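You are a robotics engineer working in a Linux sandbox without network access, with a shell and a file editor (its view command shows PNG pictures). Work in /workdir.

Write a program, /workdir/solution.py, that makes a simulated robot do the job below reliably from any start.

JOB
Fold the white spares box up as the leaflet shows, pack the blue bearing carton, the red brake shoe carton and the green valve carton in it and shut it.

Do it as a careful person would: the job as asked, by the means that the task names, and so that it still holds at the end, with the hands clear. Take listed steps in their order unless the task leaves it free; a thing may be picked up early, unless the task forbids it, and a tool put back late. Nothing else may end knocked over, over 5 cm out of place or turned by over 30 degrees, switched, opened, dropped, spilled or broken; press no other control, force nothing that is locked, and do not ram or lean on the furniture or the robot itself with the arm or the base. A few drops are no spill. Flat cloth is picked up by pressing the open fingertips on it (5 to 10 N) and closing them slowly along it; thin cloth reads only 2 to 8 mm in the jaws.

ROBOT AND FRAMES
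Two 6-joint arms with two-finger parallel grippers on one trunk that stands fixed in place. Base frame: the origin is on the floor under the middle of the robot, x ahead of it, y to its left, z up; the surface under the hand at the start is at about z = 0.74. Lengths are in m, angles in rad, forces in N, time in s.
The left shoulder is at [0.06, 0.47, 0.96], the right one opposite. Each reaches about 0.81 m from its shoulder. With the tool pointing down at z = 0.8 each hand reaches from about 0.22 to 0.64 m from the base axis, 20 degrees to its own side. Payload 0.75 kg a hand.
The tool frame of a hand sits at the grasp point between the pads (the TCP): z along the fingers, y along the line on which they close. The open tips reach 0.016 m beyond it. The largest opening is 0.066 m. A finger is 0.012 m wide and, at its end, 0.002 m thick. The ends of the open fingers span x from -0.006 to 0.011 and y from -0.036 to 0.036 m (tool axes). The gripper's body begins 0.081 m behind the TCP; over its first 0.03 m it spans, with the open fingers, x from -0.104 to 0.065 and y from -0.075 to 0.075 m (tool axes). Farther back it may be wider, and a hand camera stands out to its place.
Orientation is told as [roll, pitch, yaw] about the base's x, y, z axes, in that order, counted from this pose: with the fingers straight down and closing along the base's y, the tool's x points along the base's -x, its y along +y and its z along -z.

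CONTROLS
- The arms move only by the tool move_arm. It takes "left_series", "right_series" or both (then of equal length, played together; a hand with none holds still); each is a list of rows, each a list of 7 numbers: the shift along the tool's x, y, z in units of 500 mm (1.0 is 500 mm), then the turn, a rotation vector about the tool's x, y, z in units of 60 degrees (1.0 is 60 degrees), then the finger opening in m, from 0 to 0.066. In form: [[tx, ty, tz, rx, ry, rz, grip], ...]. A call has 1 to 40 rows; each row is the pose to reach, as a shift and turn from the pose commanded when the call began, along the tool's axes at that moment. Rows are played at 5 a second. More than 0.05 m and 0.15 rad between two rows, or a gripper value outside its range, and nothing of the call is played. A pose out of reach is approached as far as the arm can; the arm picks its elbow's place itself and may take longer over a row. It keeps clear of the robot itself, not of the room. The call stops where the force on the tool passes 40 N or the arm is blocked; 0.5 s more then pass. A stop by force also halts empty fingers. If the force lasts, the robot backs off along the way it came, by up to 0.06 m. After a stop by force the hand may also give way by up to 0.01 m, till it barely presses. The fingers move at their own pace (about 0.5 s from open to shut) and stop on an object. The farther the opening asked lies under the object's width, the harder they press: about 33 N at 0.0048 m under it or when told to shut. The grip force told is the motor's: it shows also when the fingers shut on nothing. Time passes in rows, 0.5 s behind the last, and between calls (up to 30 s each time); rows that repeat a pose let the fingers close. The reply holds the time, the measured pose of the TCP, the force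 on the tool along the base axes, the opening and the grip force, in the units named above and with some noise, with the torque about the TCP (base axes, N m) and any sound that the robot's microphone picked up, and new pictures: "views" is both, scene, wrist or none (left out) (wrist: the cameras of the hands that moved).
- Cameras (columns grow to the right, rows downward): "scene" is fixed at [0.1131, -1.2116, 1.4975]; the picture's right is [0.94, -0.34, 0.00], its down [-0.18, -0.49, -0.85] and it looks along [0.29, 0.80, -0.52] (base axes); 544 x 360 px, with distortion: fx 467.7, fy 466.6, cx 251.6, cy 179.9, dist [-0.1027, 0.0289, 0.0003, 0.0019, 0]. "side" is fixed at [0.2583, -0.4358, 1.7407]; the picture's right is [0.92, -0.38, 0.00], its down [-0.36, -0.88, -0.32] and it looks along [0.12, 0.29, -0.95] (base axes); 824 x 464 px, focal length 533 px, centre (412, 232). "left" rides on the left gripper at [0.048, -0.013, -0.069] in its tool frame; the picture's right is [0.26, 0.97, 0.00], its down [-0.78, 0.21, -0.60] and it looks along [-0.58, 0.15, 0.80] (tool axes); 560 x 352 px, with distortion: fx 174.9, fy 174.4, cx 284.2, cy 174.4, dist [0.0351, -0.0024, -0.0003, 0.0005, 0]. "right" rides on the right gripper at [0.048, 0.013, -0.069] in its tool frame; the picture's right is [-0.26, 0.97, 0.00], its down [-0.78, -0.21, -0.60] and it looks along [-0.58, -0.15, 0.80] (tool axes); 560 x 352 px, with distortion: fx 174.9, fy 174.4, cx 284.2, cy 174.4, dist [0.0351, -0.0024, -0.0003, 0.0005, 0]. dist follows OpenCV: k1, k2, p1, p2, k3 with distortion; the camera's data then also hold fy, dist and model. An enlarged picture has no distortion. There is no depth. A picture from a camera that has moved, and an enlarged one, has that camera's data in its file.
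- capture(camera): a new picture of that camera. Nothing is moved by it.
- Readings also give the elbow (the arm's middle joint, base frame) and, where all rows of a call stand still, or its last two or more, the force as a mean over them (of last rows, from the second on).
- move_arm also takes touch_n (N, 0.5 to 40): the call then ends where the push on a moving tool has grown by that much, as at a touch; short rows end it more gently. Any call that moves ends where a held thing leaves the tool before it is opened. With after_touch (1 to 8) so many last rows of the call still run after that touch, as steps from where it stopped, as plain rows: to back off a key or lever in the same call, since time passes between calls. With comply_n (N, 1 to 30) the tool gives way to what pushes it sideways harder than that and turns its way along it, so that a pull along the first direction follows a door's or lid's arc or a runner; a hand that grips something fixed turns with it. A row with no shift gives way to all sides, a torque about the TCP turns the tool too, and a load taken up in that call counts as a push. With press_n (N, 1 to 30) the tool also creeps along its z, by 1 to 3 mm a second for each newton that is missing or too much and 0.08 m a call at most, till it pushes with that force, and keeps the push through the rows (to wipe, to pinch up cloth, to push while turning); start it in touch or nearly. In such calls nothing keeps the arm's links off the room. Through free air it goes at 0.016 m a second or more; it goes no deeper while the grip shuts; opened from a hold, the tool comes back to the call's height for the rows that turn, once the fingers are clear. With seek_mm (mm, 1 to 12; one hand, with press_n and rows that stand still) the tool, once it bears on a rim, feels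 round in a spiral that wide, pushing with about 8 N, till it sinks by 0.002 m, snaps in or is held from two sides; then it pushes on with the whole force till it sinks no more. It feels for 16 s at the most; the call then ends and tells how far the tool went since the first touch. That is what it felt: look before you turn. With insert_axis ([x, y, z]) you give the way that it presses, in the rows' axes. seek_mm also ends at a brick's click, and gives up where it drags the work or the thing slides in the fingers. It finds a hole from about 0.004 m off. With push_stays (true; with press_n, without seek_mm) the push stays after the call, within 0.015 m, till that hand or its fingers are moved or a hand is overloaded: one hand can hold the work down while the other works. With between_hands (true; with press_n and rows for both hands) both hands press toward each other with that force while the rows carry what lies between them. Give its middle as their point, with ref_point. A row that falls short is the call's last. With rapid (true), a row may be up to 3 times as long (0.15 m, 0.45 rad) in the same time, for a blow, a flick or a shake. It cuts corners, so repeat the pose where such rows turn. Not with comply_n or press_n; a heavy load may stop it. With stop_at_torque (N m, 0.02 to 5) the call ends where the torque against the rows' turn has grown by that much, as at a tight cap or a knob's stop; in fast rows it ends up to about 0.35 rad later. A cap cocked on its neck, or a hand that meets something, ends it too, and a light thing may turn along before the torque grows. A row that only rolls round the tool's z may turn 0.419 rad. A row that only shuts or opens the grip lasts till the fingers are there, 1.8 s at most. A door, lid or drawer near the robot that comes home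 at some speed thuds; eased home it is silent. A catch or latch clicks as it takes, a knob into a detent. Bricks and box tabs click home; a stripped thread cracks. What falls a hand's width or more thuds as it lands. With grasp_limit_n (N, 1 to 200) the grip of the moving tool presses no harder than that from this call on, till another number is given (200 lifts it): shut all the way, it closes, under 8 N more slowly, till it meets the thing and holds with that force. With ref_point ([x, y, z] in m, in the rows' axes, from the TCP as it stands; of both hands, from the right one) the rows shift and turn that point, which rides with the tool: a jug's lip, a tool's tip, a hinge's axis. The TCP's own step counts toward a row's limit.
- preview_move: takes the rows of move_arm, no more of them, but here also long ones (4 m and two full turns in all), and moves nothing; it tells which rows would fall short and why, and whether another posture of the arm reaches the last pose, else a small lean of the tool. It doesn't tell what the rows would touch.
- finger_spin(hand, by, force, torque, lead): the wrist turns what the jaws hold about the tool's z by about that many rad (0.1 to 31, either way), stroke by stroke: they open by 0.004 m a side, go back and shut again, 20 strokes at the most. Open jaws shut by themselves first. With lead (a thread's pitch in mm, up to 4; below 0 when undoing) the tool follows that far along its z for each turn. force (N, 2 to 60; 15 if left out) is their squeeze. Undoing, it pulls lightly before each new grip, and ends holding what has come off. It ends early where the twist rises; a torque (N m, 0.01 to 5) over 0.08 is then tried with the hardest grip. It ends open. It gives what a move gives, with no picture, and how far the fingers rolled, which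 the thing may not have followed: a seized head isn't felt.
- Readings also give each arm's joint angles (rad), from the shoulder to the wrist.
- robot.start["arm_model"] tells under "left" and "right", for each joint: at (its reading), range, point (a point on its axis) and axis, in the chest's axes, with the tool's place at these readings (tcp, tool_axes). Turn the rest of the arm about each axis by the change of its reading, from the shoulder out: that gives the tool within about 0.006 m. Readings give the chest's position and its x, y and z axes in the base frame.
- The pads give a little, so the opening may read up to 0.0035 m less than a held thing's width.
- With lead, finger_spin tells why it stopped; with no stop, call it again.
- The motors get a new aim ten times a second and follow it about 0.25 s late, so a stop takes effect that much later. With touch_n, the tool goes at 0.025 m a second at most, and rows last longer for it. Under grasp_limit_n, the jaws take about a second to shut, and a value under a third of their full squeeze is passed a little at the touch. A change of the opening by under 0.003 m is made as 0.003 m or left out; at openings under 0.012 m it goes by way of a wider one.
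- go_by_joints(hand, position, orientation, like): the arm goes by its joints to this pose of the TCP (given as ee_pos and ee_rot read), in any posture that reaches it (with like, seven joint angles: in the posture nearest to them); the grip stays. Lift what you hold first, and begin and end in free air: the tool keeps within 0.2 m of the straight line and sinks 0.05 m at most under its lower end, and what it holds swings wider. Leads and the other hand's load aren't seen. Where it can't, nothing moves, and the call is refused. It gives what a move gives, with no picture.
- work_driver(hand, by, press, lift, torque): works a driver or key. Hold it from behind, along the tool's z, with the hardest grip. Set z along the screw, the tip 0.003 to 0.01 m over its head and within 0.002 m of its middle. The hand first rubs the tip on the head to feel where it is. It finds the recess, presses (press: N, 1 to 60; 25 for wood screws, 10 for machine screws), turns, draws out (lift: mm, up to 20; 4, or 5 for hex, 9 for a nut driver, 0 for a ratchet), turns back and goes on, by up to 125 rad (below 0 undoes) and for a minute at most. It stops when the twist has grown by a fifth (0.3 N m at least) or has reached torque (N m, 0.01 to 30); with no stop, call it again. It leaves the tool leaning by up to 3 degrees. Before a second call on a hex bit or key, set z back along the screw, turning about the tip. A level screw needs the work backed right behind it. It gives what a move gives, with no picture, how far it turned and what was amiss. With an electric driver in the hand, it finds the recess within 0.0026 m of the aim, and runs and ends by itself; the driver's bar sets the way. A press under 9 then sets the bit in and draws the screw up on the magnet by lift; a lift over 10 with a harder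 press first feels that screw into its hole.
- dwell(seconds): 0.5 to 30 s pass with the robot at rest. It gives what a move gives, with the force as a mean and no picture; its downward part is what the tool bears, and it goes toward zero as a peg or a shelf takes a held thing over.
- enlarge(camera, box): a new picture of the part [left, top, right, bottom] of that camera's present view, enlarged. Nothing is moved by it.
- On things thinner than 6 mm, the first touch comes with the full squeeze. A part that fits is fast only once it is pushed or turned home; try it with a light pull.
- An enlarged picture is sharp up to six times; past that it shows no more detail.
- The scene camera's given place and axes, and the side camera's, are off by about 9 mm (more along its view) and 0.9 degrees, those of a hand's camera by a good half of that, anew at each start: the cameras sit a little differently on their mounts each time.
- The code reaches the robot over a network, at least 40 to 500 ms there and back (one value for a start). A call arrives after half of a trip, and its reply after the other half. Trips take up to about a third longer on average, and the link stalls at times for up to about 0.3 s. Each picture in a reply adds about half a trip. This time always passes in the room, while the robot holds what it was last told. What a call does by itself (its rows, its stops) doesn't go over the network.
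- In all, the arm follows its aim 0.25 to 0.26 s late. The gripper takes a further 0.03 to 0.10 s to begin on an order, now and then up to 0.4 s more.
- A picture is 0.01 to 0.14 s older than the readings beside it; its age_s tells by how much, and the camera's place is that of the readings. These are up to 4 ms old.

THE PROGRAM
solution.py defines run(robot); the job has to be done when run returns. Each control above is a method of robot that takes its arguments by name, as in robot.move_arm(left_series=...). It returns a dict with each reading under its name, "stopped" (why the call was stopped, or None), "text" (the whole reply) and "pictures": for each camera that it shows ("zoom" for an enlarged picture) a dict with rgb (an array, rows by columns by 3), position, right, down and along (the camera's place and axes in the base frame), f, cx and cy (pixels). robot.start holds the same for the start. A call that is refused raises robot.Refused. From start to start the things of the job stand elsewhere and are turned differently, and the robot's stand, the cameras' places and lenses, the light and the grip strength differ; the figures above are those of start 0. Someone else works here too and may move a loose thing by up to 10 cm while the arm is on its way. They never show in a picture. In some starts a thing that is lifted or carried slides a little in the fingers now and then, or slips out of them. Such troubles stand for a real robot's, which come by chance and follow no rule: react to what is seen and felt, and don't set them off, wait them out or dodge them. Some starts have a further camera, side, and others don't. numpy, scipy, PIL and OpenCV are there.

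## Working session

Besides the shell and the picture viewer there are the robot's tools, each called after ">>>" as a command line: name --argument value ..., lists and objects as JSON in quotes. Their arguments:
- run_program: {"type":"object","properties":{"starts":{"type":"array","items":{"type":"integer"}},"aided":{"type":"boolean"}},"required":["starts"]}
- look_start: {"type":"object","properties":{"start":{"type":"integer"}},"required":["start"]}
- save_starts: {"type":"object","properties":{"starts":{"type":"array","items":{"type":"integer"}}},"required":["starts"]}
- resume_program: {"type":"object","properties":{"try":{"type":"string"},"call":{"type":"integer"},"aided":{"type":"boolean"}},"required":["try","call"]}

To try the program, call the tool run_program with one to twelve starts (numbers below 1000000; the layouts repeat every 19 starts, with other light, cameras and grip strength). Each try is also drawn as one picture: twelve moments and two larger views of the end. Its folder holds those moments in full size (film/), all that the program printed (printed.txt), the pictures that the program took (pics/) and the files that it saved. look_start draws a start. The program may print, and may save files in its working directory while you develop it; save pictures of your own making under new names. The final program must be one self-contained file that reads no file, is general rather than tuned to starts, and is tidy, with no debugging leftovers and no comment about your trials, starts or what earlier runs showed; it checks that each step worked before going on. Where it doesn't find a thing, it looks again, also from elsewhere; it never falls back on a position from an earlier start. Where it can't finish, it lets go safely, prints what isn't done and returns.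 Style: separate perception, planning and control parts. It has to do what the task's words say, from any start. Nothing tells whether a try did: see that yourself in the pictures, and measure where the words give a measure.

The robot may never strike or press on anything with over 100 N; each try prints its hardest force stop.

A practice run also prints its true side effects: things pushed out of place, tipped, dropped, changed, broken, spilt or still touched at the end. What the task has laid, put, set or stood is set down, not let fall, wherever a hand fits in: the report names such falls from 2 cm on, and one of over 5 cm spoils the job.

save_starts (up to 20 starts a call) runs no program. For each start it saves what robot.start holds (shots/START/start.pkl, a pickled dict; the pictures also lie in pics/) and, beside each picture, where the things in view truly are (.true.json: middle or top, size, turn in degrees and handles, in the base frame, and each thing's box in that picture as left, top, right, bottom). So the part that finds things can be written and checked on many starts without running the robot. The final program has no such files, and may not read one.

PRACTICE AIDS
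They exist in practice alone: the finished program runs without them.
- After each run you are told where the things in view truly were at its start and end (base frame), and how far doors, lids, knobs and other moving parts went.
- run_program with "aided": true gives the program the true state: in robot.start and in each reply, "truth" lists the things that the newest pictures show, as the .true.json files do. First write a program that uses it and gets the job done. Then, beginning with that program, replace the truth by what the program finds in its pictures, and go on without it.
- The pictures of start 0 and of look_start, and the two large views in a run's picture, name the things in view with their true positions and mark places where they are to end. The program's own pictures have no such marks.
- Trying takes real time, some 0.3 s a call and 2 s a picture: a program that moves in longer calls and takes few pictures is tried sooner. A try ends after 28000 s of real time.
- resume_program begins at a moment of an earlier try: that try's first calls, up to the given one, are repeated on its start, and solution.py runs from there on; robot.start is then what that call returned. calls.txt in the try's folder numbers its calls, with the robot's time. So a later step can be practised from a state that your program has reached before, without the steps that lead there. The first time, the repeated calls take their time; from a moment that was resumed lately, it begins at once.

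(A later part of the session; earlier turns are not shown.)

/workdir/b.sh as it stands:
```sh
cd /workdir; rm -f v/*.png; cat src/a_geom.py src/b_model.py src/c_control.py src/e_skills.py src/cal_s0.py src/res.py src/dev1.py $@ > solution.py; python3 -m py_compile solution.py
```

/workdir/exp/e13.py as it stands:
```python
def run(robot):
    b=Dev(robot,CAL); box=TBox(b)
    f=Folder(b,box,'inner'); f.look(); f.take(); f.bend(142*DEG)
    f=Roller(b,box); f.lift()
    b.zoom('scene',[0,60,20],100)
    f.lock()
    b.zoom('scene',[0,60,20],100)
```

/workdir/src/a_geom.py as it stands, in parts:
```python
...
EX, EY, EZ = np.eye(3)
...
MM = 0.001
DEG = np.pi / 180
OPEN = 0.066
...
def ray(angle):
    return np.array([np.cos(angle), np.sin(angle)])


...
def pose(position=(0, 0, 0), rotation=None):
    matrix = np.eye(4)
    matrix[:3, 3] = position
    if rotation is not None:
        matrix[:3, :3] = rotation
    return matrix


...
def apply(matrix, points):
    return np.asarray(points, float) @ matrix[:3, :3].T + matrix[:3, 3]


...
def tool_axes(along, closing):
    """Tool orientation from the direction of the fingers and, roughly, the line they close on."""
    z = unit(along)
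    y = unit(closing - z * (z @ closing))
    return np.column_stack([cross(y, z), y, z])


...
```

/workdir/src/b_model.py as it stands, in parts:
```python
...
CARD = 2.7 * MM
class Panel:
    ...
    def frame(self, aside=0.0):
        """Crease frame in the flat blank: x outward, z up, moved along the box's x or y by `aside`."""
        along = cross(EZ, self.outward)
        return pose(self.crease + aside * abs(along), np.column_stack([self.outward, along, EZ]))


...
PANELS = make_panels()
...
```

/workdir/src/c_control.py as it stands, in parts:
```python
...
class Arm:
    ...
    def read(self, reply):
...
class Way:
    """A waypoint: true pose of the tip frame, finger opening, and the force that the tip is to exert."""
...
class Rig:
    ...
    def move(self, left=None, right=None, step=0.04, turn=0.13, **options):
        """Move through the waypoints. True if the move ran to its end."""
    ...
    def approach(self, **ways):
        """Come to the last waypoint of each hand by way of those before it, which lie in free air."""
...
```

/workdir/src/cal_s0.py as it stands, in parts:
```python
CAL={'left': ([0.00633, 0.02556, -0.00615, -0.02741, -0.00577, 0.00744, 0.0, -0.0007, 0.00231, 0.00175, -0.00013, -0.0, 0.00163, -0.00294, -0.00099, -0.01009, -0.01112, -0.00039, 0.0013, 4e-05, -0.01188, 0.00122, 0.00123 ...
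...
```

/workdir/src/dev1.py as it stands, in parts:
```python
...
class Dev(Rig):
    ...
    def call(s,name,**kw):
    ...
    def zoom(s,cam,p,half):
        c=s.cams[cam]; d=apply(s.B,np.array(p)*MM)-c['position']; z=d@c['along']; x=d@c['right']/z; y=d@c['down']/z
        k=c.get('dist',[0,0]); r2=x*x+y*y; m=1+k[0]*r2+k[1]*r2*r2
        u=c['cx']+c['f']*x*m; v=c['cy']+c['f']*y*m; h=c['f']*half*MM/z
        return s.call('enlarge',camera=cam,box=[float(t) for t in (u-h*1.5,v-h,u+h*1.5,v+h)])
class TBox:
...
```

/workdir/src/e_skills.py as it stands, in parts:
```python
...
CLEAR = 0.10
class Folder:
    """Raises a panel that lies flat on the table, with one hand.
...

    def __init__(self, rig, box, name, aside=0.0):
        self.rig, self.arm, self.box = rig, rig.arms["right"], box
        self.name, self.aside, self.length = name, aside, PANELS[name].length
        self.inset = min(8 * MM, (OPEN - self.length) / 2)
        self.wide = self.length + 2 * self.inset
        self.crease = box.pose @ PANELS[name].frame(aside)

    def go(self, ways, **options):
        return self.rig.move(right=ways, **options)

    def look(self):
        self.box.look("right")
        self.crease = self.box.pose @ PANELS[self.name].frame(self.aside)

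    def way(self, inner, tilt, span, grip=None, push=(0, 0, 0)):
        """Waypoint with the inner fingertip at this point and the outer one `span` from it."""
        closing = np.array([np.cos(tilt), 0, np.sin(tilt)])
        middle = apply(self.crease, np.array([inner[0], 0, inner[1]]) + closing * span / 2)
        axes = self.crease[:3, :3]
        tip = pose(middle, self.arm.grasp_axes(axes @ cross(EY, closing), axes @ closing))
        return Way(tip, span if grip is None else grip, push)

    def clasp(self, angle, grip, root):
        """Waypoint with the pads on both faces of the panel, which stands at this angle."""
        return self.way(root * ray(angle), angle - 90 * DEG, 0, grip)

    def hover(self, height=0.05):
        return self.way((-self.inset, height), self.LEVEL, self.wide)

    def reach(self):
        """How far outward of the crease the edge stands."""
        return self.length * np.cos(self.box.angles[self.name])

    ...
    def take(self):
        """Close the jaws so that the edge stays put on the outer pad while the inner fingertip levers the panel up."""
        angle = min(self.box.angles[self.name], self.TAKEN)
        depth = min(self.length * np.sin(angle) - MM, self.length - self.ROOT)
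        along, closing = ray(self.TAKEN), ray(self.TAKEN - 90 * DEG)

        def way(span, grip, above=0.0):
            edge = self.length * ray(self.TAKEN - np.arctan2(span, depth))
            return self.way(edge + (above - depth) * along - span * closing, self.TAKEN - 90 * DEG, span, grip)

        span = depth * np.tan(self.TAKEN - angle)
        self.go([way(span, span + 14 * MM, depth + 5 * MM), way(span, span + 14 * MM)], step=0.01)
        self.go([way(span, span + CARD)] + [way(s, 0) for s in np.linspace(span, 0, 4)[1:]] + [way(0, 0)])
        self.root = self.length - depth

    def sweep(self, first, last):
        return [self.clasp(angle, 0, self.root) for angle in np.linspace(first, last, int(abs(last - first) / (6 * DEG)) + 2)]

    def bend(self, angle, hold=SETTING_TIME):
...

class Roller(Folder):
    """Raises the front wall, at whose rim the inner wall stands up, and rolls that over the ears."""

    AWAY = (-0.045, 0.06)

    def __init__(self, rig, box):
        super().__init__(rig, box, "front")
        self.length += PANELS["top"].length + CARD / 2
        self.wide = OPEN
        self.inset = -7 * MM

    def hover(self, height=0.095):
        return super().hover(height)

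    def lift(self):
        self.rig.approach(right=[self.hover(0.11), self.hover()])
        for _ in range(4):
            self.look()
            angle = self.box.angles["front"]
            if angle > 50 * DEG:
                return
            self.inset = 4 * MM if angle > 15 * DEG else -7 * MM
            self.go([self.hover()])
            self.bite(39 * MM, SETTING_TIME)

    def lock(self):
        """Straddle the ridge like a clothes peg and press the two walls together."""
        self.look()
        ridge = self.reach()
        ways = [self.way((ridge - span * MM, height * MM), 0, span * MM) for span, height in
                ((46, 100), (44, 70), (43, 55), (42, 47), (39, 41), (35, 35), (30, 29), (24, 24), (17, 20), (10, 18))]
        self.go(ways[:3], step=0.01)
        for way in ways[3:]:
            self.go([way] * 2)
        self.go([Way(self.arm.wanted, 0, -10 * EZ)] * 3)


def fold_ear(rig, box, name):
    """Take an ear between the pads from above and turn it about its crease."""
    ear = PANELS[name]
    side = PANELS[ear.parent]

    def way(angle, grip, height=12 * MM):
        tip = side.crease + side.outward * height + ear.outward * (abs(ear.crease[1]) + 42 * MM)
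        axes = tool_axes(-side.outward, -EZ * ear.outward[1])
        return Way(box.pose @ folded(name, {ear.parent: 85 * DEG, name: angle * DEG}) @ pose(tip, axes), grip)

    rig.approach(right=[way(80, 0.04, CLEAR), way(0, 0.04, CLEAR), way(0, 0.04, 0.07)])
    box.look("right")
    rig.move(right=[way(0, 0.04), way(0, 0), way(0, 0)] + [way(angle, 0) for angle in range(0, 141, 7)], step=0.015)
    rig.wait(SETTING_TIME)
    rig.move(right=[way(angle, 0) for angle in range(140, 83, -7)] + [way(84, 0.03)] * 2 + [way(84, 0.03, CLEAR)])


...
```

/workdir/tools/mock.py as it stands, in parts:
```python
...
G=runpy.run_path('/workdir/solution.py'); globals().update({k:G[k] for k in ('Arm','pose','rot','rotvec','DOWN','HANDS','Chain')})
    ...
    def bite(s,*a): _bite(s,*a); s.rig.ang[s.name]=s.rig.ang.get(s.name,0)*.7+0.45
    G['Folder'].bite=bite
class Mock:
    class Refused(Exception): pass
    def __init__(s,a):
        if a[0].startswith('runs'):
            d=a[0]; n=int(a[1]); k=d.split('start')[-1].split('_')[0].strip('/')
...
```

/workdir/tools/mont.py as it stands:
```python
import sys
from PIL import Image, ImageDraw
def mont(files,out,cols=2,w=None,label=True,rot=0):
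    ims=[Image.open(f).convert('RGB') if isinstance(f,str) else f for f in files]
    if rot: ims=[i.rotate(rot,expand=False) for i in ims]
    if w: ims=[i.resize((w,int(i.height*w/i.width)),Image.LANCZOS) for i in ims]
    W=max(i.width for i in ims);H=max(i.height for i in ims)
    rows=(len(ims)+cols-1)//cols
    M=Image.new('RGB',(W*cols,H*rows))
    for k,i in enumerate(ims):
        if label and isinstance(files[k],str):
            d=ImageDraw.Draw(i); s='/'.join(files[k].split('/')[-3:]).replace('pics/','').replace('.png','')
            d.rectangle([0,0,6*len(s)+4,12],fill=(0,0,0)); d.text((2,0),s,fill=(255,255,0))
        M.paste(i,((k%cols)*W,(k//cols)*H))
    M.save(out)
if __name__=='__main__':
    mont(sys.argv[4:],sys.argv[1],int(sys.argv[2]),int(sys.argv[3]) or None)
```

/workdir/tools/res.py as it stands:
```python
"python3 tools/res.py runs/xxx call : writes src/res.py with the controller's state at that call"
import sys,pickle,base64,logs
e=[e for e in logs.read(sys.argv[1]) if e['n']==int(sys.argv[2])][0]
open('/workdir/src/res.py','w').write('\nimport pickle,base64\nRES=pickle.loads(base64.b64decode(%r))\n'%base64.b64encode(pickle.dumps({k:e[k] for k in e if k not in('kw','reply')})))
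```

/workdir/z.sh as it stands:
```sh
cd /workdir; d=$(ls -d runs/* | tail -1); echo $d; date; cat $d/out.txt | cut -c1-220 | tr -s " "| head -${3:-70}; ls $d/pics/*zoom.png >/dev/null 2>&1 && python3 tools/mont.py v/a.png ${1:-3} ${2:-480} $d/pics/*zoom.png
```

>>> resume_program --try "030_start0" --call 97 --aided true

```text
start 0: the program ran to its end; ended at 380 s after 48 calls; force stops 0; side effects: none; picture: runs/031_start0/film.png
truly, at the start (base frame, m): white spares box middle [0.474, -0.168, 0.741], turned 163.0 degrees; blue bearing carton middle [0.361, 0.139, 0.749], turned 21.0 degrees; white spares box inside top [0.473, -0.17, 0.743], turned 163.0 degrees; red brake shoe carton middle [0.565, 0.133, 0.749], turned 143.0 degrees; green valve carton middle [0.342, 0.055, 0.749], turned 156.0 degrees; grey hip guide middle [0.385, 0.272, 0.781], turned -90.0 degrees; white spares box right back ear middle [0.32, -0.233, 0.741], turned to 0.0 degrees (shut 90.0, open 0.0); white spares box right side middle [0.352, -0.13, 0.741], turned to 0.0 degrees (shut 90.0, open 0.0); white spares box back wall middle [0.442, -0.272, 0.741], turned to -0.0 degrees (shut 90.0, open 0.0); white spares box right lid wing middle [0.298, -0.338, 0.741], turned to 0.0 degrees (shut 90.0, open 0.0); white spares box right front ear middle [0.383, -0.028, 0.741], turned to -0.0 degrees (shut 90.0, open 0.0); white spares box lid middle [0.412, -0.37, 0.741], turned to 0.0 degrees (shut 90.0, open 0.0); green foam cell middle [0.36, 0.345, 0.768], turned -88.0 degrees; white spares box front wall middle [0.506, -0.065, 0.741], turned to -0.0 degrees (shut 90.0, open 0.0); grey hip guide middle [0.53, 0.272, 0.781], turned -90.0 degrees;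 yellow foam cell middle [0.443, 0.345, 0.762], turned -88.0 degrees
truly, at the end (base frame, m): white spares box middle [0.394, -0.368, 0.741], turned -179.0 degrees; blue bearing carton middle [0.361, 0.139, 0.749], turned 21.0 degrees; white spares box inside top [0.394, -0.37, 0.743], turned -179.0 degrees; red brake shoe carton middle [0.565, 0.133, 0.749], turned 143.0 degrees; green valve carton middle [0.342, 0.055, 0.749], turned 156.0 degrees; white spares box inner wall middle [0.393, -0.217, 0.766], turned to 64.6 degrees (shut 90.0, open 0.0); white spares box wall top middle [0.393, -0.23, 0.742], turned to 4.0 degrees (shut 90.0, open 0.0); white spares box front wall middle [0.393, -0.26, 0.741], turned to -0.0 degrees (shut 90.0, open 0.0); white spares box left front ear middle [0.471, -0.284, 0.772], turned to 79.3 degrees (shut 90.0, open 0.0); white spares box right front ear middle [0.316, -0.286, 0.773], turned to 80.8 degrees (shut 90.0, open 0.0); white spares box left side middle [0.5, -0.367, 0.768], turned to 80.4 degrees (shut 90.0, open 0.0); white spares box right side middle [0.288, -0.369, 0.768], turned to 80.0 degrees (shut 90.0, open 0.0); white spares box left back ear middle [0.473, -0.451, 0.772], turned to 79.1 degrees (shut 90.0, open 0.0); white spares box right back ear middle [0.318, -0.452, 0.773], turned to 80.3 degrees (shut 90.0, open 0.0); white spares box back wall middle [0.395, -0.476, 0.742], turned to 0.0 degrees (shut 90.0, open 0.0); grey hip guide middle [0.385, 0.272, 0.781], turned -90.0 degrees
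truly, parts that move: white spares box right back ear turns from 90 (shut) to 0 (open) degrees: 0 at the start, -4.9 to 139.6 on the way, 80.3 at the end; white spares box right side turns from 90 (shut) to 0 (open) degrees: 0 at the start, 0 to 137.9 on the way, 80 at the end; white spares box back wall turns from 90 (shut) to 0 (open) degrees: -0 at the start, -0.3 to 0.3 on the way, 0 at the end; white spares box right lid wing turns from 90 (shut) to 0 (open) degrees: 0 at the start, 0 to 0.2 on the way, 0.2 at the end; white spares box right front ear turns from 90 (shut) to 0 (open) degrees: -0 at the start, -4.8 to 140 on the way, 80.8 at the end; white spares box lid turns from 90 (shut) to 0 (open) degrees: 0 at the start, -0.3 to 0.2 on the way, 0 at the end; white spares box front wall turns from 90 (shut) to 0 (open) degrees: -0 at the start, -1.8 to 3.7 on the way, -0 at the end; white spares box inner wall turns from 90 (shut) to 0 (open) degrees: -0 at the start, -0 to 122.5 on the way, 64.6 at the end
```

```bash
cd /workdir && sh z.sh 2 520 140
```

```text
runs/031_start0
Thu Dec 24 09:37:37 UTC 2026
98 t264 box 0.410 -0.244 -2.8 nbe 81 ns 80 nfe 81 inner 25 top 4 fbe 80 ffe 80 fs 81
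99 t267 r(1 167 3) e(1 -2 -2) g43.1/0
100 t269 r(1 150 29) e(-1 1 -2) g3.9/8 box 0.408 -0.246 -2.8 front 4 inner 54 top 14
101 t272 r(2 125 21) e(-2 2 1) g3.4/8 box 0.408 -0.249 -1.9 front 0 inner 120
102 t277 box 0.407 -0.249 -1.9 inner 123
103 t281 r(3 150 97) e(2 -1 -4) g39.8/0 box 0.408 -0.245 -3.3 inner 71 top 5
104 t283 r(3 119 106) e(2 -3 -4) g65.8/0
105 t284 r(2 121 95) e(1 -1 0) g65.8/0
107 t286 r(-0 120 92) e(-0 -1 -3) g65.8/0
108 t291 r(0 142 -2) e(-1 -2 -3) g65.5/0 box 0.406 -0.267 -2.8 inner 56 top 3
109 t293 r(0 132 -1) e(-2 -5 -3) g45.9/2 box 0.406 -0.266 -2.7 inner 64 top 4
110 t295 r(1 124 15) e(-3 -2 -9) g37.8/0 box 0.405 -0.267 -2.2 inner 106 top 9
112 t304 r(3 154 94) e(-1 1 -1) g65.5/0 box 0.404 -0.276 -2.3 inner 71 top 5
114 t306 r(0 120 92) e(0 -2 -3) g65.5/0
115 t311 r(0 143 -1) e(-2 -1 -3) g65.0/0 box 0.403 -0.299 -1.9 inner 56 top 2
116 t312 r(-0 135 -1) e(-3 -3 -3) g47.6/1 box 0.402 -0.298 -1.9 inner 61 top 4
117 t315 r(0 126 15) e(-4 -2 -9) g38.1/0 box 0.401 -0.300 -1.4 inner 105 top 9
119 t324 r(4 152 94) e(-1 2 -1) g65.8/0 box 0.401 -0.305 -1.5 inner 71 top 5
121 t326 r(1 121 93) e(1 -1 -2) g65.8/0
122 t330 r(-1 142 -1) e(-2 -2 -3) g65.5/0 box 0.400 -0.327 -1.1 inner 56 top 3
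123 t332 r(-1 135 -1) e(-3 -3 -2) g51.0/1 box 0.400 -0.327 -0.8 inner 59
124 t334 r(-0 124 15) e(-4 -3 -10) g37.8/0 box 0.399 -0.327 -0.6 inner 106 top 9
126 t344 r(4 155 95) e(-0 2 -0) g66.1/0 box 0.398 -0.337 -0.6 inner 71 top 5
128 t345 r(1 121 95) e(1 -0 -0) g66.1/0
129 t350 r(-1 144 -1) e(-2 -2 -2) g65.8/0 box 0.398 -0.361 -0.3 inner 56 top 3
130 t352 r(-2 136 -1) e(-2 -3 -2) g48.2/2 box 0.397 -0.360 -0.3 inner 60
131 t354 r(0 126 15) e(-4 -2 -9) g38.1/0 box 0.396 -0.361 0.3 inner 104 top 9
133 t364 r(6 152 94) e(0 -0 -1) g65.5/0 box 0.394 -0.368 0.5 inner 71 top 5
136 t368 r(-1 123 56) e(-1 1 -0) g42.6/0
137 t369 r(-1 123 48) e(-1 1 -1) g42.6/0
138 t370 r(-1 125 43) e(-1 2 0) g38.6/0
139 t372 r(-2 127 35) e(-2 2 -1) g34.4/0
140 t373 r(-0 130 31) e(-0 2 0) g29.4/0 inner 70
141 t374 r(0 133 26) e(0 2 1) g23.5/0 inner 68
142 t376 r(1 137 22) e(1 3 0) g17.4/0 inner 65 top 4
143 t377 r(1 141 20) e(1 3 1) g10.4/0
144 t379 r(-1 139 14) e(-1 2 -5) g0.0/23
```

View /workdir/v/a.png

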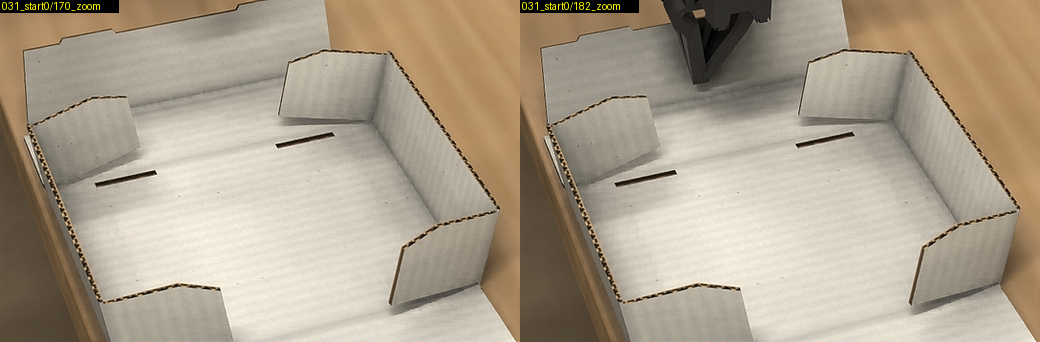

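```bash
cd /workdir && python3 - <<'E'
s=open('src/e_skills.py').read()
s=s.replace('''            self.inset = 4 * MM if angle > 15 * DEG else -7 * MM
            self.go([self.hover()])
''','''            lean = angle + self.box.angles["top"] + self.box.angles["inner"]
            rim = self.reach() + PANELS["inner"].length * max(np.cos(lean), 0)
            self.inset = min(4 * MM, OPEN - rim)
            self.go([self.way((rim + 8 * MM - OPEN, height), self.LEVEL, OPEN) for height in (0.095, 0.03)])
''')
s=s.replace('''        self.root = self.length - depth
''','''        self.root = self.length - depth
        self.go([way(0, 0)] * 2, grasp_limit_n=199)
        if self.arm.squeeze < 25:
            self.go([way(0, self.arm.opening + 3 * MM), way(0, 0), way(0, 0)])
''')
open('src/e_skills.py','w').write(s)
E
sh b.sh exp/e13.py && python3 tools/mock.py runs/030_start0 97
```

```text
mock ok 68.00000000000006
```

>>> resume_program --try "030_start0" --call 97 --aided true

```text
start 0: the program ran to its end; ended at 358 s after 43 calls; force stops 0; side effects: spares front is still touched; spares roll is still touched; spares inner is still touched; picture: runs/032_start0/film.png
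truly, at the start (base frame, m): white spares box middle [0.474, -0.168, 0.741], turned 163.0 degrees; blue bearing carton middle [0.361, 0.139, 0.749], turned 21.0 degrees; white spares box inside top [0.473, -0.17, 0.743], turned 163.0 degrees; red brake shoe carton middle [0.565, 0.133, 0.749], turned 143.0 degrees; green valve carton middle [0.342, 0.055, 0.749], turned 156.0 degrees; grey hip guide middle [0.385, 0.272, 0.781], turned -90.0 degrees; white spares box right back ear middle [0.32, -0.233, 0.741], turned to 0.0 degrees (shut 90.0, open 0.0); white spares box right side middle [0.352, -0.13, 0.741], turned to 0.0 degrees (shut 90.0, open 0.0); white spares box back wall middle [0.442, -0.272, 0.741], turned to -0.0 degrees (shut 90.0, open 0.0); white spares box right lid wing middle [0.298, -0.338, 0.741], turned to 0.0 degrees (shut 90.0, open 0.0); white spares box right front ear middle [0.383, -0.028, 0.741], turned to -0.0 degrees (shut 90.0, open 0.0); white spares box lid middle [0.412, -0.37, 0.741], turned to 0.0 degrees (shut 90.0, open 0.0); green foam cell middle [0.36, 0.345, 0.768], turned -88.0 degrees; white spares box front wall middle [0.506, -0.065, 0.741], turned to -0.0 degrees (shut 90.0, open 0.0); grey hip guide middle [0.53, 0.272, 0.781], turned -90.0 degrees; yellow foam cell middle [0.443, 0.345, 0.762], turned -88.0 degrees
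truly, at the end (base frame, m): white spares box middle [0.404, -0.268, 0.742], turned 177.0 degrees; blue bearing carton middle [0.361, 0.139, 0.749], turned 21.0 degrees; white spares box inside top [0.404, -0.269, 0.743], turned 177.0 degrees; red brake shoe carton middle [0.565, 0.133, 0.749], turned 143.0 degrees; green valve carton middle [0.342, 0.055, 0.749], turned 156.0 degrees; white spares box wall top middle [0.411, -0.147, 0.782], turned to 13.4 degrees (shut 90.0, open 0.0); white spares box inner wall middle [0.41, -0.156, 0.808], turned to 57.3 degrees (shut 90.0, open 0.0); white spares box front wall middle [0.409, -0.167, 0.76], turned to 45.0 degrees (shut 90.0, open 0.0); white spares box left front ear middle [0.488, -0.188, 0.774], turned to 79.6 degrees (shut 90.0, open 0.0); white spares box right front ear middle [0.329, -0.181, 0.774], turned to 81.0 degrees (shut 90.0, open 0.0); white spares box left side middle [0.512, -0.273, 0.768], turned to 76.6 degrees (shut 90.0, open 0.0); white spares box right side middle [0.297, -0.262, 0.768], turned to 77.0 degrees (shut 90.0, open 0.0); white spares box left back ear middle [0.479, -0.355, 0.775], turned to 78.9 degrees (shut 90.0, open 0.0); white spares box right back ear middle [0.321, -0.347, 0.775], turned to 80.2 degrees (shut 90.0, open 0.0); white spares box back wall middle [0.399, -0.376, 0.742], turned to -0.5 degrees (shut 90.0, open 0.0); grey hip guide middle [0.385, 0.272, 0.781], turned -90.0 degrees
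truly, parts that move: white spares box right back ear turns from 90 (shut) to 0 (open) degrees: 0 at the start, 0 to 80.8 on the way, 80.2 at the end; white spares box right side turns from 90 (shut) to 0 (open) degrees: 0 at the start, 0 to 80.2 on the way, 77 at the end; white spares box back wall turns from 90 (shut) to 0 (open) degrees: -0 at the start, -0.5 to 0.1 on the way, -0.5 at the end; white spares box right lid wing turns from 90 (shut) to 0 (open) degrees: 0 at the start, 0 to 0 on the way, 0 at the end; white spares box right front ear turns from 90 (shut) to 0 (open) degrees: -0 at the start, -0 to 95.5 on the way, 81 at the end; white spares box lid turns from 90 (shut) to 0 (open) degrees: 0 at the start, 0 to 0 on the way, 0 at the end; white spares box front wall turns from 90 (shut) to 0 (open) degrees: -0 at the start, -0.3 to 91.6 on the way, 45 at the end; white spares box inner wall turns from 90 (shut) to 0 (open) degrees: 25 at the start, 25 to 125.7 on the way, 57.3 at the end
```

```bash
cd /workdir && sh z.sh 2 520 140
```

```text
runs/032_start0
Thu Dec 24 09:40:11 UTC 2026
98 t264 box 0.410 -0.244 -2.8 nbe 81 ns 80 nfe 81 inner 25 top 4 fbe 80 ffe 80 fs 81
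99 t267 r(1 167 3) e(1 -2 -2) g43.1/0
100 t269 r(2 146 29) e(0 0 -2) g2.0/33 box 0.410 -0.243 -2.3 front 4 inner 61 top 14
101 t270 r(2 146 29) e(0 0 -2) g2.0/33
102 t274 r(2 123 21) e(-1 1 1) g1.7/32 box 0.409 -0.248 -1.7 inner 124
103 t278 box 0.409 -0.248 -1.6 inner 126
104 t282 r(2 151 99) e(-1 0 -2) g39.8/0 box 0.406 -0.244 -3.2 front 1 inner 73 top 5
105 t284 r(3 120 107) e(-0 -1 -2) g65.8/0
106 t286 r(2 121 95) e(-1 -0 -0) g65.8/0 box 0.406 -0.244 -3.1
108 t288 r(-4 127 29) e(-4 -0 -1) g65.8/0
109 t290 r(-2 118 -2) e(-2 -2 -3) g65.5/0
110 t292 r(-2 114 -1) e(-2 1 -3) g57.7/10 box 0.406 -0.243 -3.1 inner 83
111 t295 r(-1 106 23) e(-3 -1 -4) g56.3/10 box 0.406 -0.245 -2.3 front 45 top 9
112 t300 box 0.406 -0.245 -2.5 inner 84
113 t304 r(0 129 94) e(-2 0 -1) g66.1/0 box 0.405 -0.253 -2.5 front 23 inner 73 top 5
115 t307 r(-1 110 30) e(-1 -3 0) g66.1/0
116 t310 r(-2 109 -2) e(-2 -1 -3) g65.5/0
117 t311 r(-3 106 -1) e(-3 -1 -3) g56.3/6 box 0.404 -0.252 -2.3
118 t314 r(-2 101 19) e(-4 0 -3) g48.4/10 box 0.404 -0.256 -1.7 ns 78 nfe 85 front 72 ffe 85 fs 78
120 t323 r(-1 121 94) e(-2 1 -1) g66.1/0 box 0.404 -0.262 -2.2 nfe 81 front 40 ffe 80
122 t325 r(-1 102 30) e(-1 -2 -0) g66.1/0
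123 t328 r(-1 109 -1) e(-1 -1 -3) g65.5/0
124 t329 r(-1 103 -1) e(-3 -2 -3) g51.2/0 box 0.403 -0.264 -1.6
125 t332 r(-1 92 15) e(-2 -5 -5) g38.9/0 box 0.403 -0.264 -1.8 ns 77 nfe 94 front 91 inner 70 ffe 94 fs 77
126 t337 box 0.403 -0.263 -1.7 nfe 96 ffe 95
127 t341 r(-0 119 95) e(-1 2 -0) g65.8/0 box 0.403 -0.269 -2.0 nfe 81 front 51 ffe 80
131 t346 r(-2 98 55) e(-2 -1 -2) g42.6/0
132 t347 r(-0 99 47) e(-1 0 -2) g42.6/0 box 0.403 -0.269 -1.7
133 t348 r(-0 105 41) e(-1 2 -1) g38.6/0 box 0.403 -0.272 -1.7 front 46
134 t350 r(1 108 36) e(0 1 -0) g34.7/0 box 0.403 -0.273 -1.9
135 t351 r(1 111 30) e(1 0 -0) g29.7/0 box 0.403 -0.274 -1.9
136 t352 r(1 115 25) e(1 2 0) g23.8/0 box 0.403 -0.275 -1.9
137 t354 r(2 115 23) e(3 2 2) g18.2/9 box 0.404 -0.271 -2.0 front 44 inner 69
138 t356 r(2 114 25) e(5 0 5) g16.0/24 box 0.404 -0.268 -2.8 front 46 inner 60 top 10
139 t358 r(2 115 24) e(5 1 5) g15.7/24 box 0.404 -0.268 -3.0 inner 58 top 13
```

View /workdir/v/a.png

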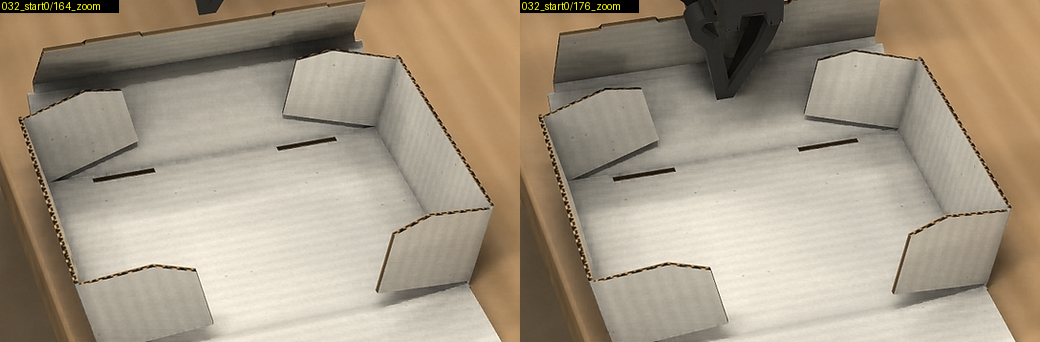

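```bash
cd /workdir && python3 - <<'E'
s=open('src/e_skills.py').read()
a=s.index('    def lock(self):'); b=s.index('def fold_ear(')
s=s[:a]+'''    def straddle(self, front, top, inner, tilt, slack=0.0, above=0.0):
        """Waypoint with one fingertip on the inner wall and the other pad on the front wall's rim, at these slopes."""
        front, top, inner, tilt = np.array([front, top, inner, tilt]) * DEG
        rim = PANELS["front"].length * ray(front)
        hinge = rim + PANELS["top"].length * ray(top)
        spot = hinge + 36 * MM * ray(inner) + (CARD / 2 + above) * ray(inner - 90 * DEG)
        return self.way(spot, tilt, max((rim - spot) @ ray(tilt), (hinge - spot) @ ray(tilt)) + CARD / 2 + slack)

    def lock(self):
        """Straddle the rim like a clothes peg and press the two walls together."""
        self.look()
        front, top, inner = np.cumsum([self.box.angles[name] / DEG for name in ("front", "top", "inner")])
        self.go([self.way((0.01, 0.11), -12 * DEG, 0.04), self.straddle(front, top, inner, -12, 0.03, 0.012)])
        last = (front, top, inner, -12, 0.012)
        for shape in ((front, top + 3, 175, -12, 0.004), (60, 72, 190, -12, 0), (75, 90, 205, -8, 0), (85, 110, 225, -4, 0),
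                      (88, 133, 245, 0, 0), (90, 160, 260, 0, 0)):
            self.go([self.straddle(*s) for s in np.linspace(last, shape, 5)[1:]], step=0.008)
            last = shape
            if shape[2] in (175, 205, 245): self.rig.zoom('scene',[0,75,30],75)
        self.go([Way(self.arm.wanted, 0)] * 3)
        self.rig.zoom('scene',[0,75,30],75)
        self.go([Way(self.arm.wanted, 0, -10 * EZ)] * 3)


'''+s[b:]
open('src/e_skills.py','w').write(s)
E
cat > exp/e13.py <<'E'
def run(robot):
    b=Dev(robot,CAL); box=TBox(b)
    f=Roller(b,box)
    f.lock()
    b.call('capture',camera='right')
    f.go([Way(f.arm.wanted,0.04)]*2+[f.clasp(90*DEG,0.04,0.1)])
    b.zoom('scene',[0,75,30],75)
E
python3 tools/res.py runs/032_start0 128; sh b.sh exp/e13.py && python3 tools/mock.py runs/032_start0 128; tail -n +125 runs/032_start0/calls.txt | head -5
```

```text
mock ok 18.2
125 332.0 s move_arm
126 336.9 s dwell
127 341.2 s move_arm
128 341.6 s capture
129 342.2 s enlarge
```

>>> resume_program --try "032_start0" --call 128 --aided true

```text
start 0: the program ran to its end; ended at 365 s after 17 calls; force stops 1, the hardest at 40 N; side effects: none; picture: runs/033_start0/film.png
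truly, at the start (base frame, m): white spares box middle [0.474, -0.168, 0.741], turned 163.0 degrees; blue bearing carton middle [0.361, 0.139, 0.749], turned 21.0 degrees; white spares box inside top [0.473, -0.17, 0.743], turned 163.0 degrees; red brake shoe carton middle [0.565, 0.133, 0.749], turned 143.0 degrees; green valve carton middle [0.342, 0.055, 0.749], turned 156.0 degrees; grey hip guide middle [0.385, 0.272, 0.781], turned -90.0 degrees; white spares box right back ear middle [0.32, -0.233, 0.741], turned to 0.0 degrees (shut 90.0, open 0.0); white spares box right side middle [0.352, -0.13, 0.741], turned to 0.0 degrees (shut 90.0, open 0.0); white spares box back wall middle [0.442, -0.272, 0.741], turned to -0.0 degrees (shut 90.0, open 0.0); white spares box right lid wing middle [0.298, -0.338, 0.741], turned to 0.0 degrees (shut 90.0, open 0.0); white spares box right front ear middle [0.383, -0.028, 0.741], turned to -0.0 degrees (shut 90.0, open 0.0); white spares box lid middle [0.412, -0.37, 0.741], turned to 0.0 degrees (shut 90.0, open 0.0); green foam cell middle [0.36, 0.345, 0.768], turned -88.0 degrees; white spares box front wall middle [0.506, -0.065, 0.741], turned to -0.0 degrees (shut 90.0, open 0.0); grey hip guide middle [0.53, 0.272, 0.781], turned -90.0 degrees; yellow foam cell middle [0.443, 0.345, 0.762], turned -88.0 degrees
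truly, at the end (base frame, m): white spares box middle [0.402, -0.291, 0.741], turned 179.0 degrees; blue bearing carton middle [0.361, 0.139, 0.749], turned 21.0 degrees; white spares box inside top [0.402, -0.293, 0.743], turned 179.0 degrees; red brake shoe carton middle [0.565, 0.133, 0.749], turned 143.0 degrees; green valve carton middle [0.342, 0.055, 0.749], turned 156.0 degrees; white spares box inner wall middle [0.404, -0.188, 0.808], turned to 73.3 degrees (shut 90.0, open 0.0); white spares box wall top middle [0.405, -0.173, 0.785], turned to 5.4 degrees (shut 90.0, open 0.0); white spares box front wall middle [0.404, -0.192, 0.762], turned to 50.0 degrees (shut 90.0, open 0.0); white spares box left front ear middle [0.481, -0.21, 0.772], turned to 80.0 degrees (shut 90.0, open 0.0); white spares box right front ear middle [0.327, -0.206, 0.773], turned to 81.4 degrees (shut 90.0, open 0.0); white spares box left side middle [0.508, -0.294, 0.768], turned to 80.7 degrees (shut 90.0, open 0.0); white spares box right side middle [0.296, -0.288, 0.768], turned to 80.3 degrees (shut 90.0, open 0.0); white spares box left back ear middle [0.477, -0.377, 0.772], turned to 78.9 degrees (shut 90.0, open 0.0); white spares box right back ear middle [0.322, -0.372, 0.772], turned to 80.2 degrees (shut 90.0, open 0.0); white spares box back wall middle [0.399, -0.399, 0.741], turned to 0.0 degrees (shut 90.0, open 0.0); grey hip guide middle [0.385, 0.272, 0.781], turned -90.0 degrees
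truly, parts that move: white spares box right back ear turns from 90 (shut) to 0 (open) degrees: 0 at the start, 0 to 80.8 on the way, 80.2 at the end; white spares box right side turns from 90 (shut) to 0 (open) degrees: 0 at the start, 0 to 90.2 on the way, 80.3 at the end; white spares box back wall turns from 90 (shut) to 0 (open) degrees: -0 at the start, -2.2 to 0.1 on the way, 0 at the end; white spares box right lid wing turns from 90 (shut) to 0 (open) degrees: 0 at the start, 0 to 0 on the way, 0 at the end; white spares box right front ear turns from 90 (shut) to 0 (open) degrees: -0 at the start, -0 to 105.3 on the way, 81.4 at the end; white spares box lid turns from 90 (shut) to 0 (open) degrees: 0 at the start, 0 to 0 on the way, 0 at the end; white spares box front wall turns from 90 (shut) to 0 (open) degrees: -0 at the start, -0.3 to 91.6 on the way, 50 at the end; white spares box inner wall turns from 90 (shut) to 0 (open) degrees: 25 at the start, 25 to 125.7 on the way, 73.3 at the end
```

```bash
cd /workdir && sh z.sh 3 440 140
```

```text
runs/033_start0
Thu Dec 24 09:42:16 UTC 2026
129 t342 box 0.403 -0.269 -2.0 nbe 80 ns 77 nfe 81 front 51 inner 70 top 5 fbe 79 ffe 80 fs 77
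130 t344 r(1 134 81) e(1 2 1) g49.8/0
131 t347 r(1 110 55) e(-0 6 7) g42.0/1 box 0.403 -0.270 -1.7 front 49 inner 99 top 8 ffe 77
132 t347 fs 78
133 t349 r(0 101 56) e(-0 9 11) g34.7/0 box 0.403 -0.270 -1.9 nfe 87 front 53 ffe 85
134 t351 r(0 90 57) e(-0 10 14) g35.0/0 ns 78 nfe 104 front 65 ffe 103 fs 79
136 t353 r(0 87 58) e(0 14 23) g29.7/1 ns 80 inner 101
137 t355 r(-0 100 56) e(-0 26 29) g23.2/0 ns 83 nfe 85 front 49 inner 106 ffe 83 fs 84
138 t355 ns 90 nfe 90 front 51 inner 112 top 10 ffe 88 fs 91
139 t357 r(-0 102 52) e(-0 26 31) g17.1/0 box 0.403 -0.270 -1.9 tilt 4 back -2 nfe 86 front 45 ffe 86 fs 89 STOP row 4 (right hand): the force on the tool passed its limit at 40 N (the reading
140 t359 r(0 101 52) e(0 -2 -0) g0.0/26 box 0.403 -0.270 -1.7 ns 82 back -0 nfe 82 front 37 inner 109 top 8 ffe 81 fs 83
142 t361 r(0 101 51) e(0 -2 -1) g0.0/26
144 t364 r(2 99 101) e(1 -5 -1) g40.0/0 box 0.402 -0.291 -1.5 ns 80 front 50 inner 74 top 5 ffe 80 fs 81
```

View /workdir/v/a.png

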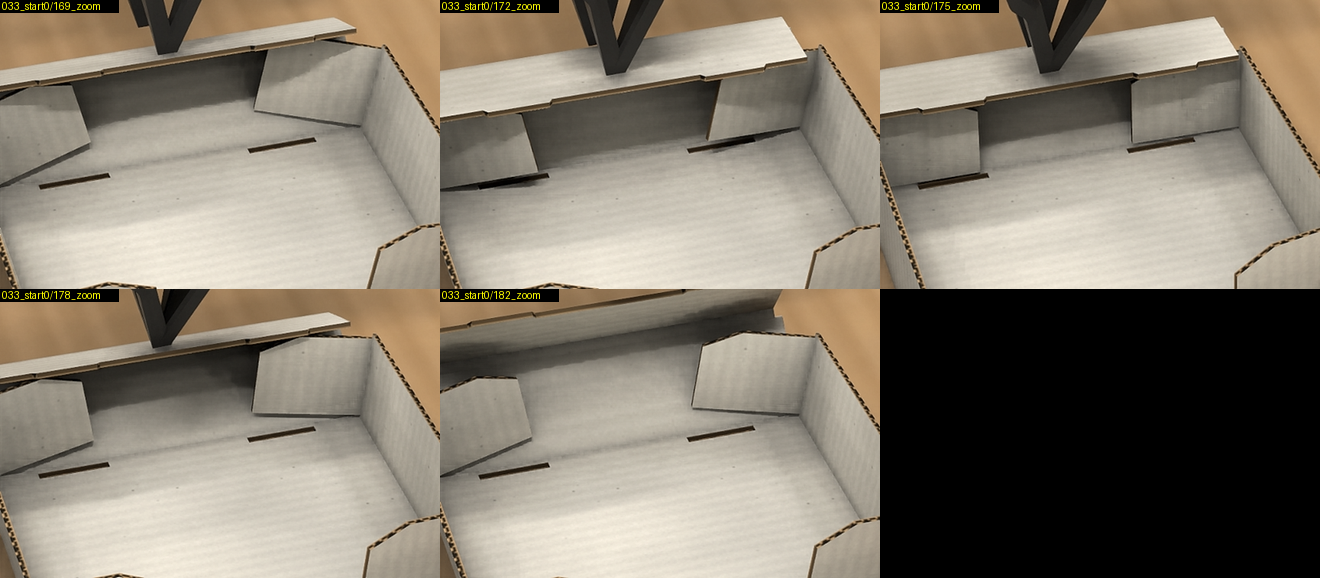

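```bash
cd /workdir && python3 - <<'E'
s=open('src/e_skills.py').read()
s=s.replace('''    def __init__(self, rig, box, name, aside=0.0):
        self.rig, self.arm, self.box = rig, rig.arms["right"], box''','''    def __init__(self, rig, box, name, aside=0.0, hand="right"):
        self.rig, self.arm, self.box = rig, rig.arms[hand], box''')
s=s.replace("return self.rig.move(right=ways, **options)","return self.rig.move(**{self.arm.name: ways}, **options)").replace('self.box.look("right")\n        self.crease','self.box.look(self.arm.name)\n        self.crease')
s=s.replace('''

class Roller(Folder):''','''
    def carry(self, goal):
        """Take the box by this standing wall and slide it to the goal."""
        self.rig.approach(right=[self.clasp(self.TAKEN, 0.04, root) for root in (CLEAR, 0.075)])
        self.look()
        self.go([self.clasp(self.TAKEN, grip, self.ROOT) for grip in (0.04, 0, 0)], step=0.015)
        self.crease = goal @ PANELS[self.name].frame(self.aside)
        self.go([self.clasp(self.TAKEN, grip, self.ROOT) for grip in (0, 0, 0, 0.04, 0.04)] + [self.clasp(self.TAKEN, 0.04, CLEAR)],
                step=0.02)


class Roller(Folder):''')
s=s.replace("    def straddle(",'''
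class Locker(Folder):
    def straddle(''')
a=s.index('    def lock(self):'); b=s.index('def fold_ear(')
s=s[:a]+'''    def shove(self, front, slack=0.0, span=OPEN):
        """Waypoint with the outer finger on the rim and the other beyond the inner wall."""
        tilt = -30 * DEG
        below = 0.046 * ray(front) + (CARD / 2 + slack) * ray(front - 90 * DEG)
        return self.way(below - span * ray(tilt), tilt, span, push=self.strain(front))

    def strain(self, front):
        """The force that holds the front wall at this angle."""
        return self.crease[:3, :3] @ [-np.sin(front), 0, np.cos(front)] * 7 * (front - self.box.angles["front"])

    def lock(self):
        """Straddle the rim like a clothes peg and press the two walls together."""
        front = self.box.angles["front"]
        self.rig.approach(left=[self.way((0.01, height), -30 * DEG, OPEN) for height in (0.15, 0.12)])
        self.look()
        self.go([self.shove(front, 0.01)], step=0.015)
        self.go([self.shove(a) for a in np.linspace(front, 90 * DEG, 7)])
        self.rig.zoom('scene',[0,75,30],75)
        last = (90, 97, 168, -30, 0)
        for shape in ((90, 100, 185, -24, 0), (90, 105, 205, -16, 0), (90, 115, 225, -10, 0),
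                      (90, 135, 245, -5, 0), (90, 160, 260, -3, 0)):
            ways = [self.straddle(*s) for s in np.linspace(last, shape, 4)]
            self.go([Way(way.tip, way.grip, self.strain(90 * DEG)) for way in ways], step=0.008)
            last = shape
            if shape[2] in (205, 245): self.rig.zoom('scene',[0,75,30],75)
        self.go([Way(self.arm.wanted, 0)] * 3)
        self.rig.zoom('scene',[0,75,30],75)
        self.go([Way(self.arm.wanted, 0, -10 * EZ)] * 3)


'''+s[b:]
open('src/e_skills.py','w').write(s)
E
cat > exp/e13.py <<'E'
def run(robot):
    b=Dev(robot,CAL); box=TBox(b); R=b.arms['right']
    Folder(b,box,'near side',-0.01).carry(pose([0.40,-0.09,0.74]))
    box.look('right'); B=box.pose
    w=lambda h,p: Way(pose(apply(B,[0,-0.115,h]),tool_axes([0,0.35,-1],-EX)),0.06,-EZ*p)
    b.approach(right=[w(0.1,0),w(0.03,0),w(CARD,0)]); b.move(right=[w(CARD,22)])
    f=Locker(b,box,'front',0,'left')
    f.lock()
    b.call('capture',camera='left')
    f.go([Way(f.arm.wanted,0.04)]*2+[f.clasp(85*DEG,0.04,0.1)])
    b.zoom('scene',[0,75,30],75)
E
sh b.sh exp/e13.py && python3 tools/mock.py runs/032_start0 128
```

```text
7 t15 r(-5 -115 26) e(-5 -0 -4) g60.0/10
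8 t16 r(-4 -115 -1) e(-4 -0 -4) g60.0/10
9 t19 r(-14 -119 -13) e(-15 -4 -15) g60.0/10

  File "/workdir/solution.py", line 683, in run
    f.lock()
  File "/workdir/solution.py", line 556, in lock
    self.rig.approach(left=[self.way((0.01, height), -30 * DEG, OPEN) for height in (0.15, 0.12)])
  File "/workdir/solution.py", line 374, in approach
    if self.move(**{hand: path[:-1] for hand, path in ways.items()}):
  File "/workdir/solution.py", line 355, in move
    plans = {hand: self.plan(hand, ways, step, turn) for hand, ways in zip(HANDS, (left, right)) if ways}
  File "/workdir/solution.py", line 348, in plan
    raise Trouble(f"the {hand} hand cannot reach {way.tip[:3, 3].round(3)}")
<run_path>.Trouble: the left hand cannot reach [ 0.407 -0.149  0.875]
```

```bash
cd /workdir && python3 - <<'E'
s=open('/workdir/tools/mock.py').read()
s=s.replace("    G['Folder'].bite=bite\n","""    G['Folder'].bite=bite
    _carry=G['Folder'].carry
    def carry(s,g): _carry(s,g); s.rig.B=g
    G['Folder'].carry=carry
""")
open('/workdir/tools/mock.py','w').write(s)
E
python3 tools/mock.py runs/032_start0 128
```

```text
mock ok 40.1
```

>>> resume_program --try "032_start0" --call 128 --aided true

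```text
start 0: the program ran to its end; ended at 390 s after 28 calls; force stops 2, the hardest at 40 N; side effects: none; picture: runs/034_start0/film.png
truly, at the start (base frame, m): white spares box middle [0.474, -0.168, 0.741], turned 163.0 degrees; blue bearing carton middle [0.361, 0.139, 0.749], turned 21.0 degrees; white spares box inside top [0.473, -0.17, 0.743], turned 163.0 degrees; red brake shoe carton middle [0.565, 0.133, 0.749], turned 143.0 degrees; green valve carton middle [0.342, 0.055, 0.749], turned 156.0 degrees; grey hip guide middle [0.385, 0.272, 0.781], turned -90.0 degrees; white spares box right back ear middle [0.32, -0.233, 0.741], turned to 0.0 degrees (shut 90.0, open 0.0); white spares box right side middle [0.352, -0.13, 0.741], turned to 0.0 degrees (shut 90.0, open 0.0); white spares box back wall middle [0.442, -0.272, 0.741], turned to -0.0 degrees (shut 90.0, open 0.0); white spares box right lid wing middle [0.298, -0.338, 0.741], turned to 0.0 degrees (shut 90.0, open 0.0); white spares box right front ear middle [0.383, -0.028, 0.741], turned to -0.0 degrees (shut 90.0, open 0.0); white spares box lid middle [0.412, -0.37, 0.741], turned to 0.0 degrees (shut 90.0, open 0.0); green foam cell middle [0.36, 0.345, 0.768], turned -88.0 degrees; white spares box front wall middle [0.506, -0.065, 0.741], turned to -0.0 degrees (shut 90.0, open 0.0); grey hip guide middle [0.53, 0.272, 0.781], turned -90.0 degrees; yellow foam cell middle [0.443, 0.345, 0.762], turned -88.0 degrees
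truly, at the end (base frame, m): white spares box middle [0.405, -0.104, 0.741], turned 179.0 degrees; blue bearing carton middle [0.361, 0.139, 0.749], turned 21.0 degrees; white spares box inside top [0.405, -0.105, 0.743], turned 179.0 degrees; red brake shoe carton middle [0.565, 0.133, 0.749], turned 143.0 degrees; green valve carton middle [0.342, 0.055, 0.749], turned 156.0 degrees; white spares box back wall middle [0.403, -0.212, 0.741], turned to -0.0 degrees (shut 90.0, open 0.0); white spares box inner wall middle [0.408, -0.006, 0.81], turned to 73.4 degrees (shut 90.0, open 0.0); white spares box wall top middle [0.408, 0.01, 0.788], turned to 5.4 degrees (shut 90.0, open 0.0); white spares box right back ear middle [0.324, -0.185, 0.774], turned to 79.9 degrees (shut 90.0, open 0.0); white spares box left back ear middle [0.482, -0.19, 0.774], turned to 78.7 degrees (shut 90.0, open 0.0); white spares box front wall middle [0.408, -0.007, 0.763], turned to 54.9 degrees (shut 90.0, open 0.0); white spares box lid middle [0.4, -0.315, 0.741], turned to 0.0 degrees (shut 90.0, open 0.0); white spares box right front ear middle [0.329, -0.019, 0.774], turned to 81.4 degrees (shut 90.0, open 0.0); white spares box left front ear middle [0.486, -0.022, 0.774], turned to 80.0 degrees (shut 90.0, open 0.0); white spares box right side middle [0.298, -0.101, 0.768], turned to 77.7 degrees (shut 90.0, open 0.0); white spares box left side middle [0.513, -0.106, 0.768], turned to 77.7 degrees (shut 90.0, open 0.0)
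truly, parts that move: white spares box right back ear turns from 90 (shut) to 0 (open) degrees: 0 at the start, 0 to 80.2 on the way, 79.9 at the end; white spares box right side turns from 90 (shut) to 0 (open) degrees: 0 at the start, 0 to 79.5 on the way, 77.7 at the end; white spares box back wall turns from 90 (shut) to 0 (open) degrees: -0 at the start, -0 to 0.9 on the way, -0 at the end; white spares box right lid wing turns from 90 (shut) to 0 (open) degrees: 0 at the start, 0 to 0.2 on the way, 0.2 at the end; white spares box right front ear turns from 90 (shut) to 0 (open) degrees: -0 at the start, -0 to 124.9 on the way, 81.4 at the end; white spares box lid turns from 90 (shut) to 0 (open) degrees: 0 at the start, 0 to 0.2 on the way, 0 at the end; white spares box front wall turns from 90 (shut) to 0 (open) degrees: -0 at the start, -0 to 96.5 on the way, 54.9 at the end; white spares box inner wall turns from 90 (shut) to 0 (open) degrees: 70.4 at the start, 69 to 82 on the way, 73.4 at the end
```

```bash
cd /workdir && sh z.sh 3 440 140
```

```text
runs/034_start0
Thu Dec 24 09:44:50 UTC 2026
129 t345 r(-118 -10 99) e(1 -0 -1) g39.8/0 box 0.403 -0.269 -2.0 nbe 80 ns 77 nfe 81 front 51 inner 70 top 5 fbe 79 ffe 80 fs 77
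130 t347 r(-115 -11 74) e(-1 -1 -1) g39.8/0
132 t351 r(-103 -11 16) e(-0 -0 -0) g1.7/33 box 0.402 -0.268 -2.0 ns 80
133 t355 r(-119 -12 99) e(1 0 -1) g39.8/0 box 0.401 -0.090 -0.8
135 t358 r(2 -116 31) e(2 -1 1) g59.9/0 box 0.401 -0.090 -0.9
136 t360 r(-0 -115 3) e(-0 -0 0) g59.9/0 box 0.401 -0.090 -0.8
137 t362 r(0 -115 2) e(0 0 -1) g59.6/0 box 0.401 -0.089 -0.8
138 t364 l(-1 120 131) e(-1 -0 -4) g65.5/0 box 0.401 -0.089 -0.7
139 t366 l(-2 118 103) e(-2 -1 -2) g65.5/0
141 t368 l(-2 91 45) e(-2 0 -2) g65.5/0 box 0.401 -0.089 -0.8
142 t371 l(-1 51 66) e(-1 -3 2) g66.1/2 box 0.401 -0.089 -0.8 tilt 1 ns 78 nfe 92 front 91 ffe 94
144 t373 l(-2 59 57) e(-1 -3 5) g37.8/1 box 0.402 -0.090 -1.1 ns 76 nfe 121 front 96 inner 69 top 7 ffe 112 fs 74
145 t375 l(-2 58 57) e(0 -6 15) g35.8/7 box 0.403 -0.091 -1.1 nfe 122 inner 70 top 8 ffe 114 fs 75
146 t375 nfe 121
147 t377 l(-2 57 57) e(2 -11 23) g34.4/30 box 0.404 -0.092 -1.7 nfe 123 inner 74 top 7 ffe 116 fs 76
148 t379 l(-0 58 57) e(4 -15 31) g43.4/0 nfe 120 top 9 STOP row 4 (left hand): the force on the tool passed its limit at 40 N (the readings
149 t379 nfe 118 inner 78 top 7 ffe 118
150 t383 l(1 66 58) e(7 -17 37) g16.5/10 box 0.406 -0.098 -1.7 nfe 125 inner 76 top 9 ffe 122 fs 77
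151 t384 l(1 71 62) e(8 -17 40) g10.6/0 box 0.406 -0.103 -1.6 nfe 97 front 91 inner 75 ffe 99 STOP row 2 (left hand): the force on the tool passed its limit at 40 N (the readings
152 t384 nfe 93 front 89 top 7 ffe 94
153 t386 l(2 70 62) e(0 -1 1) g0.0/27 ns 77 nfe 88 front 84 inner 82 ffe 88
155 t389 l(-7 105 98) e(-2 1 -3) g40.0/0 box 0.405 -0.104 -1.4 ns 78 nfe 81 front 55 inner 74 top 5 ffe 80
```

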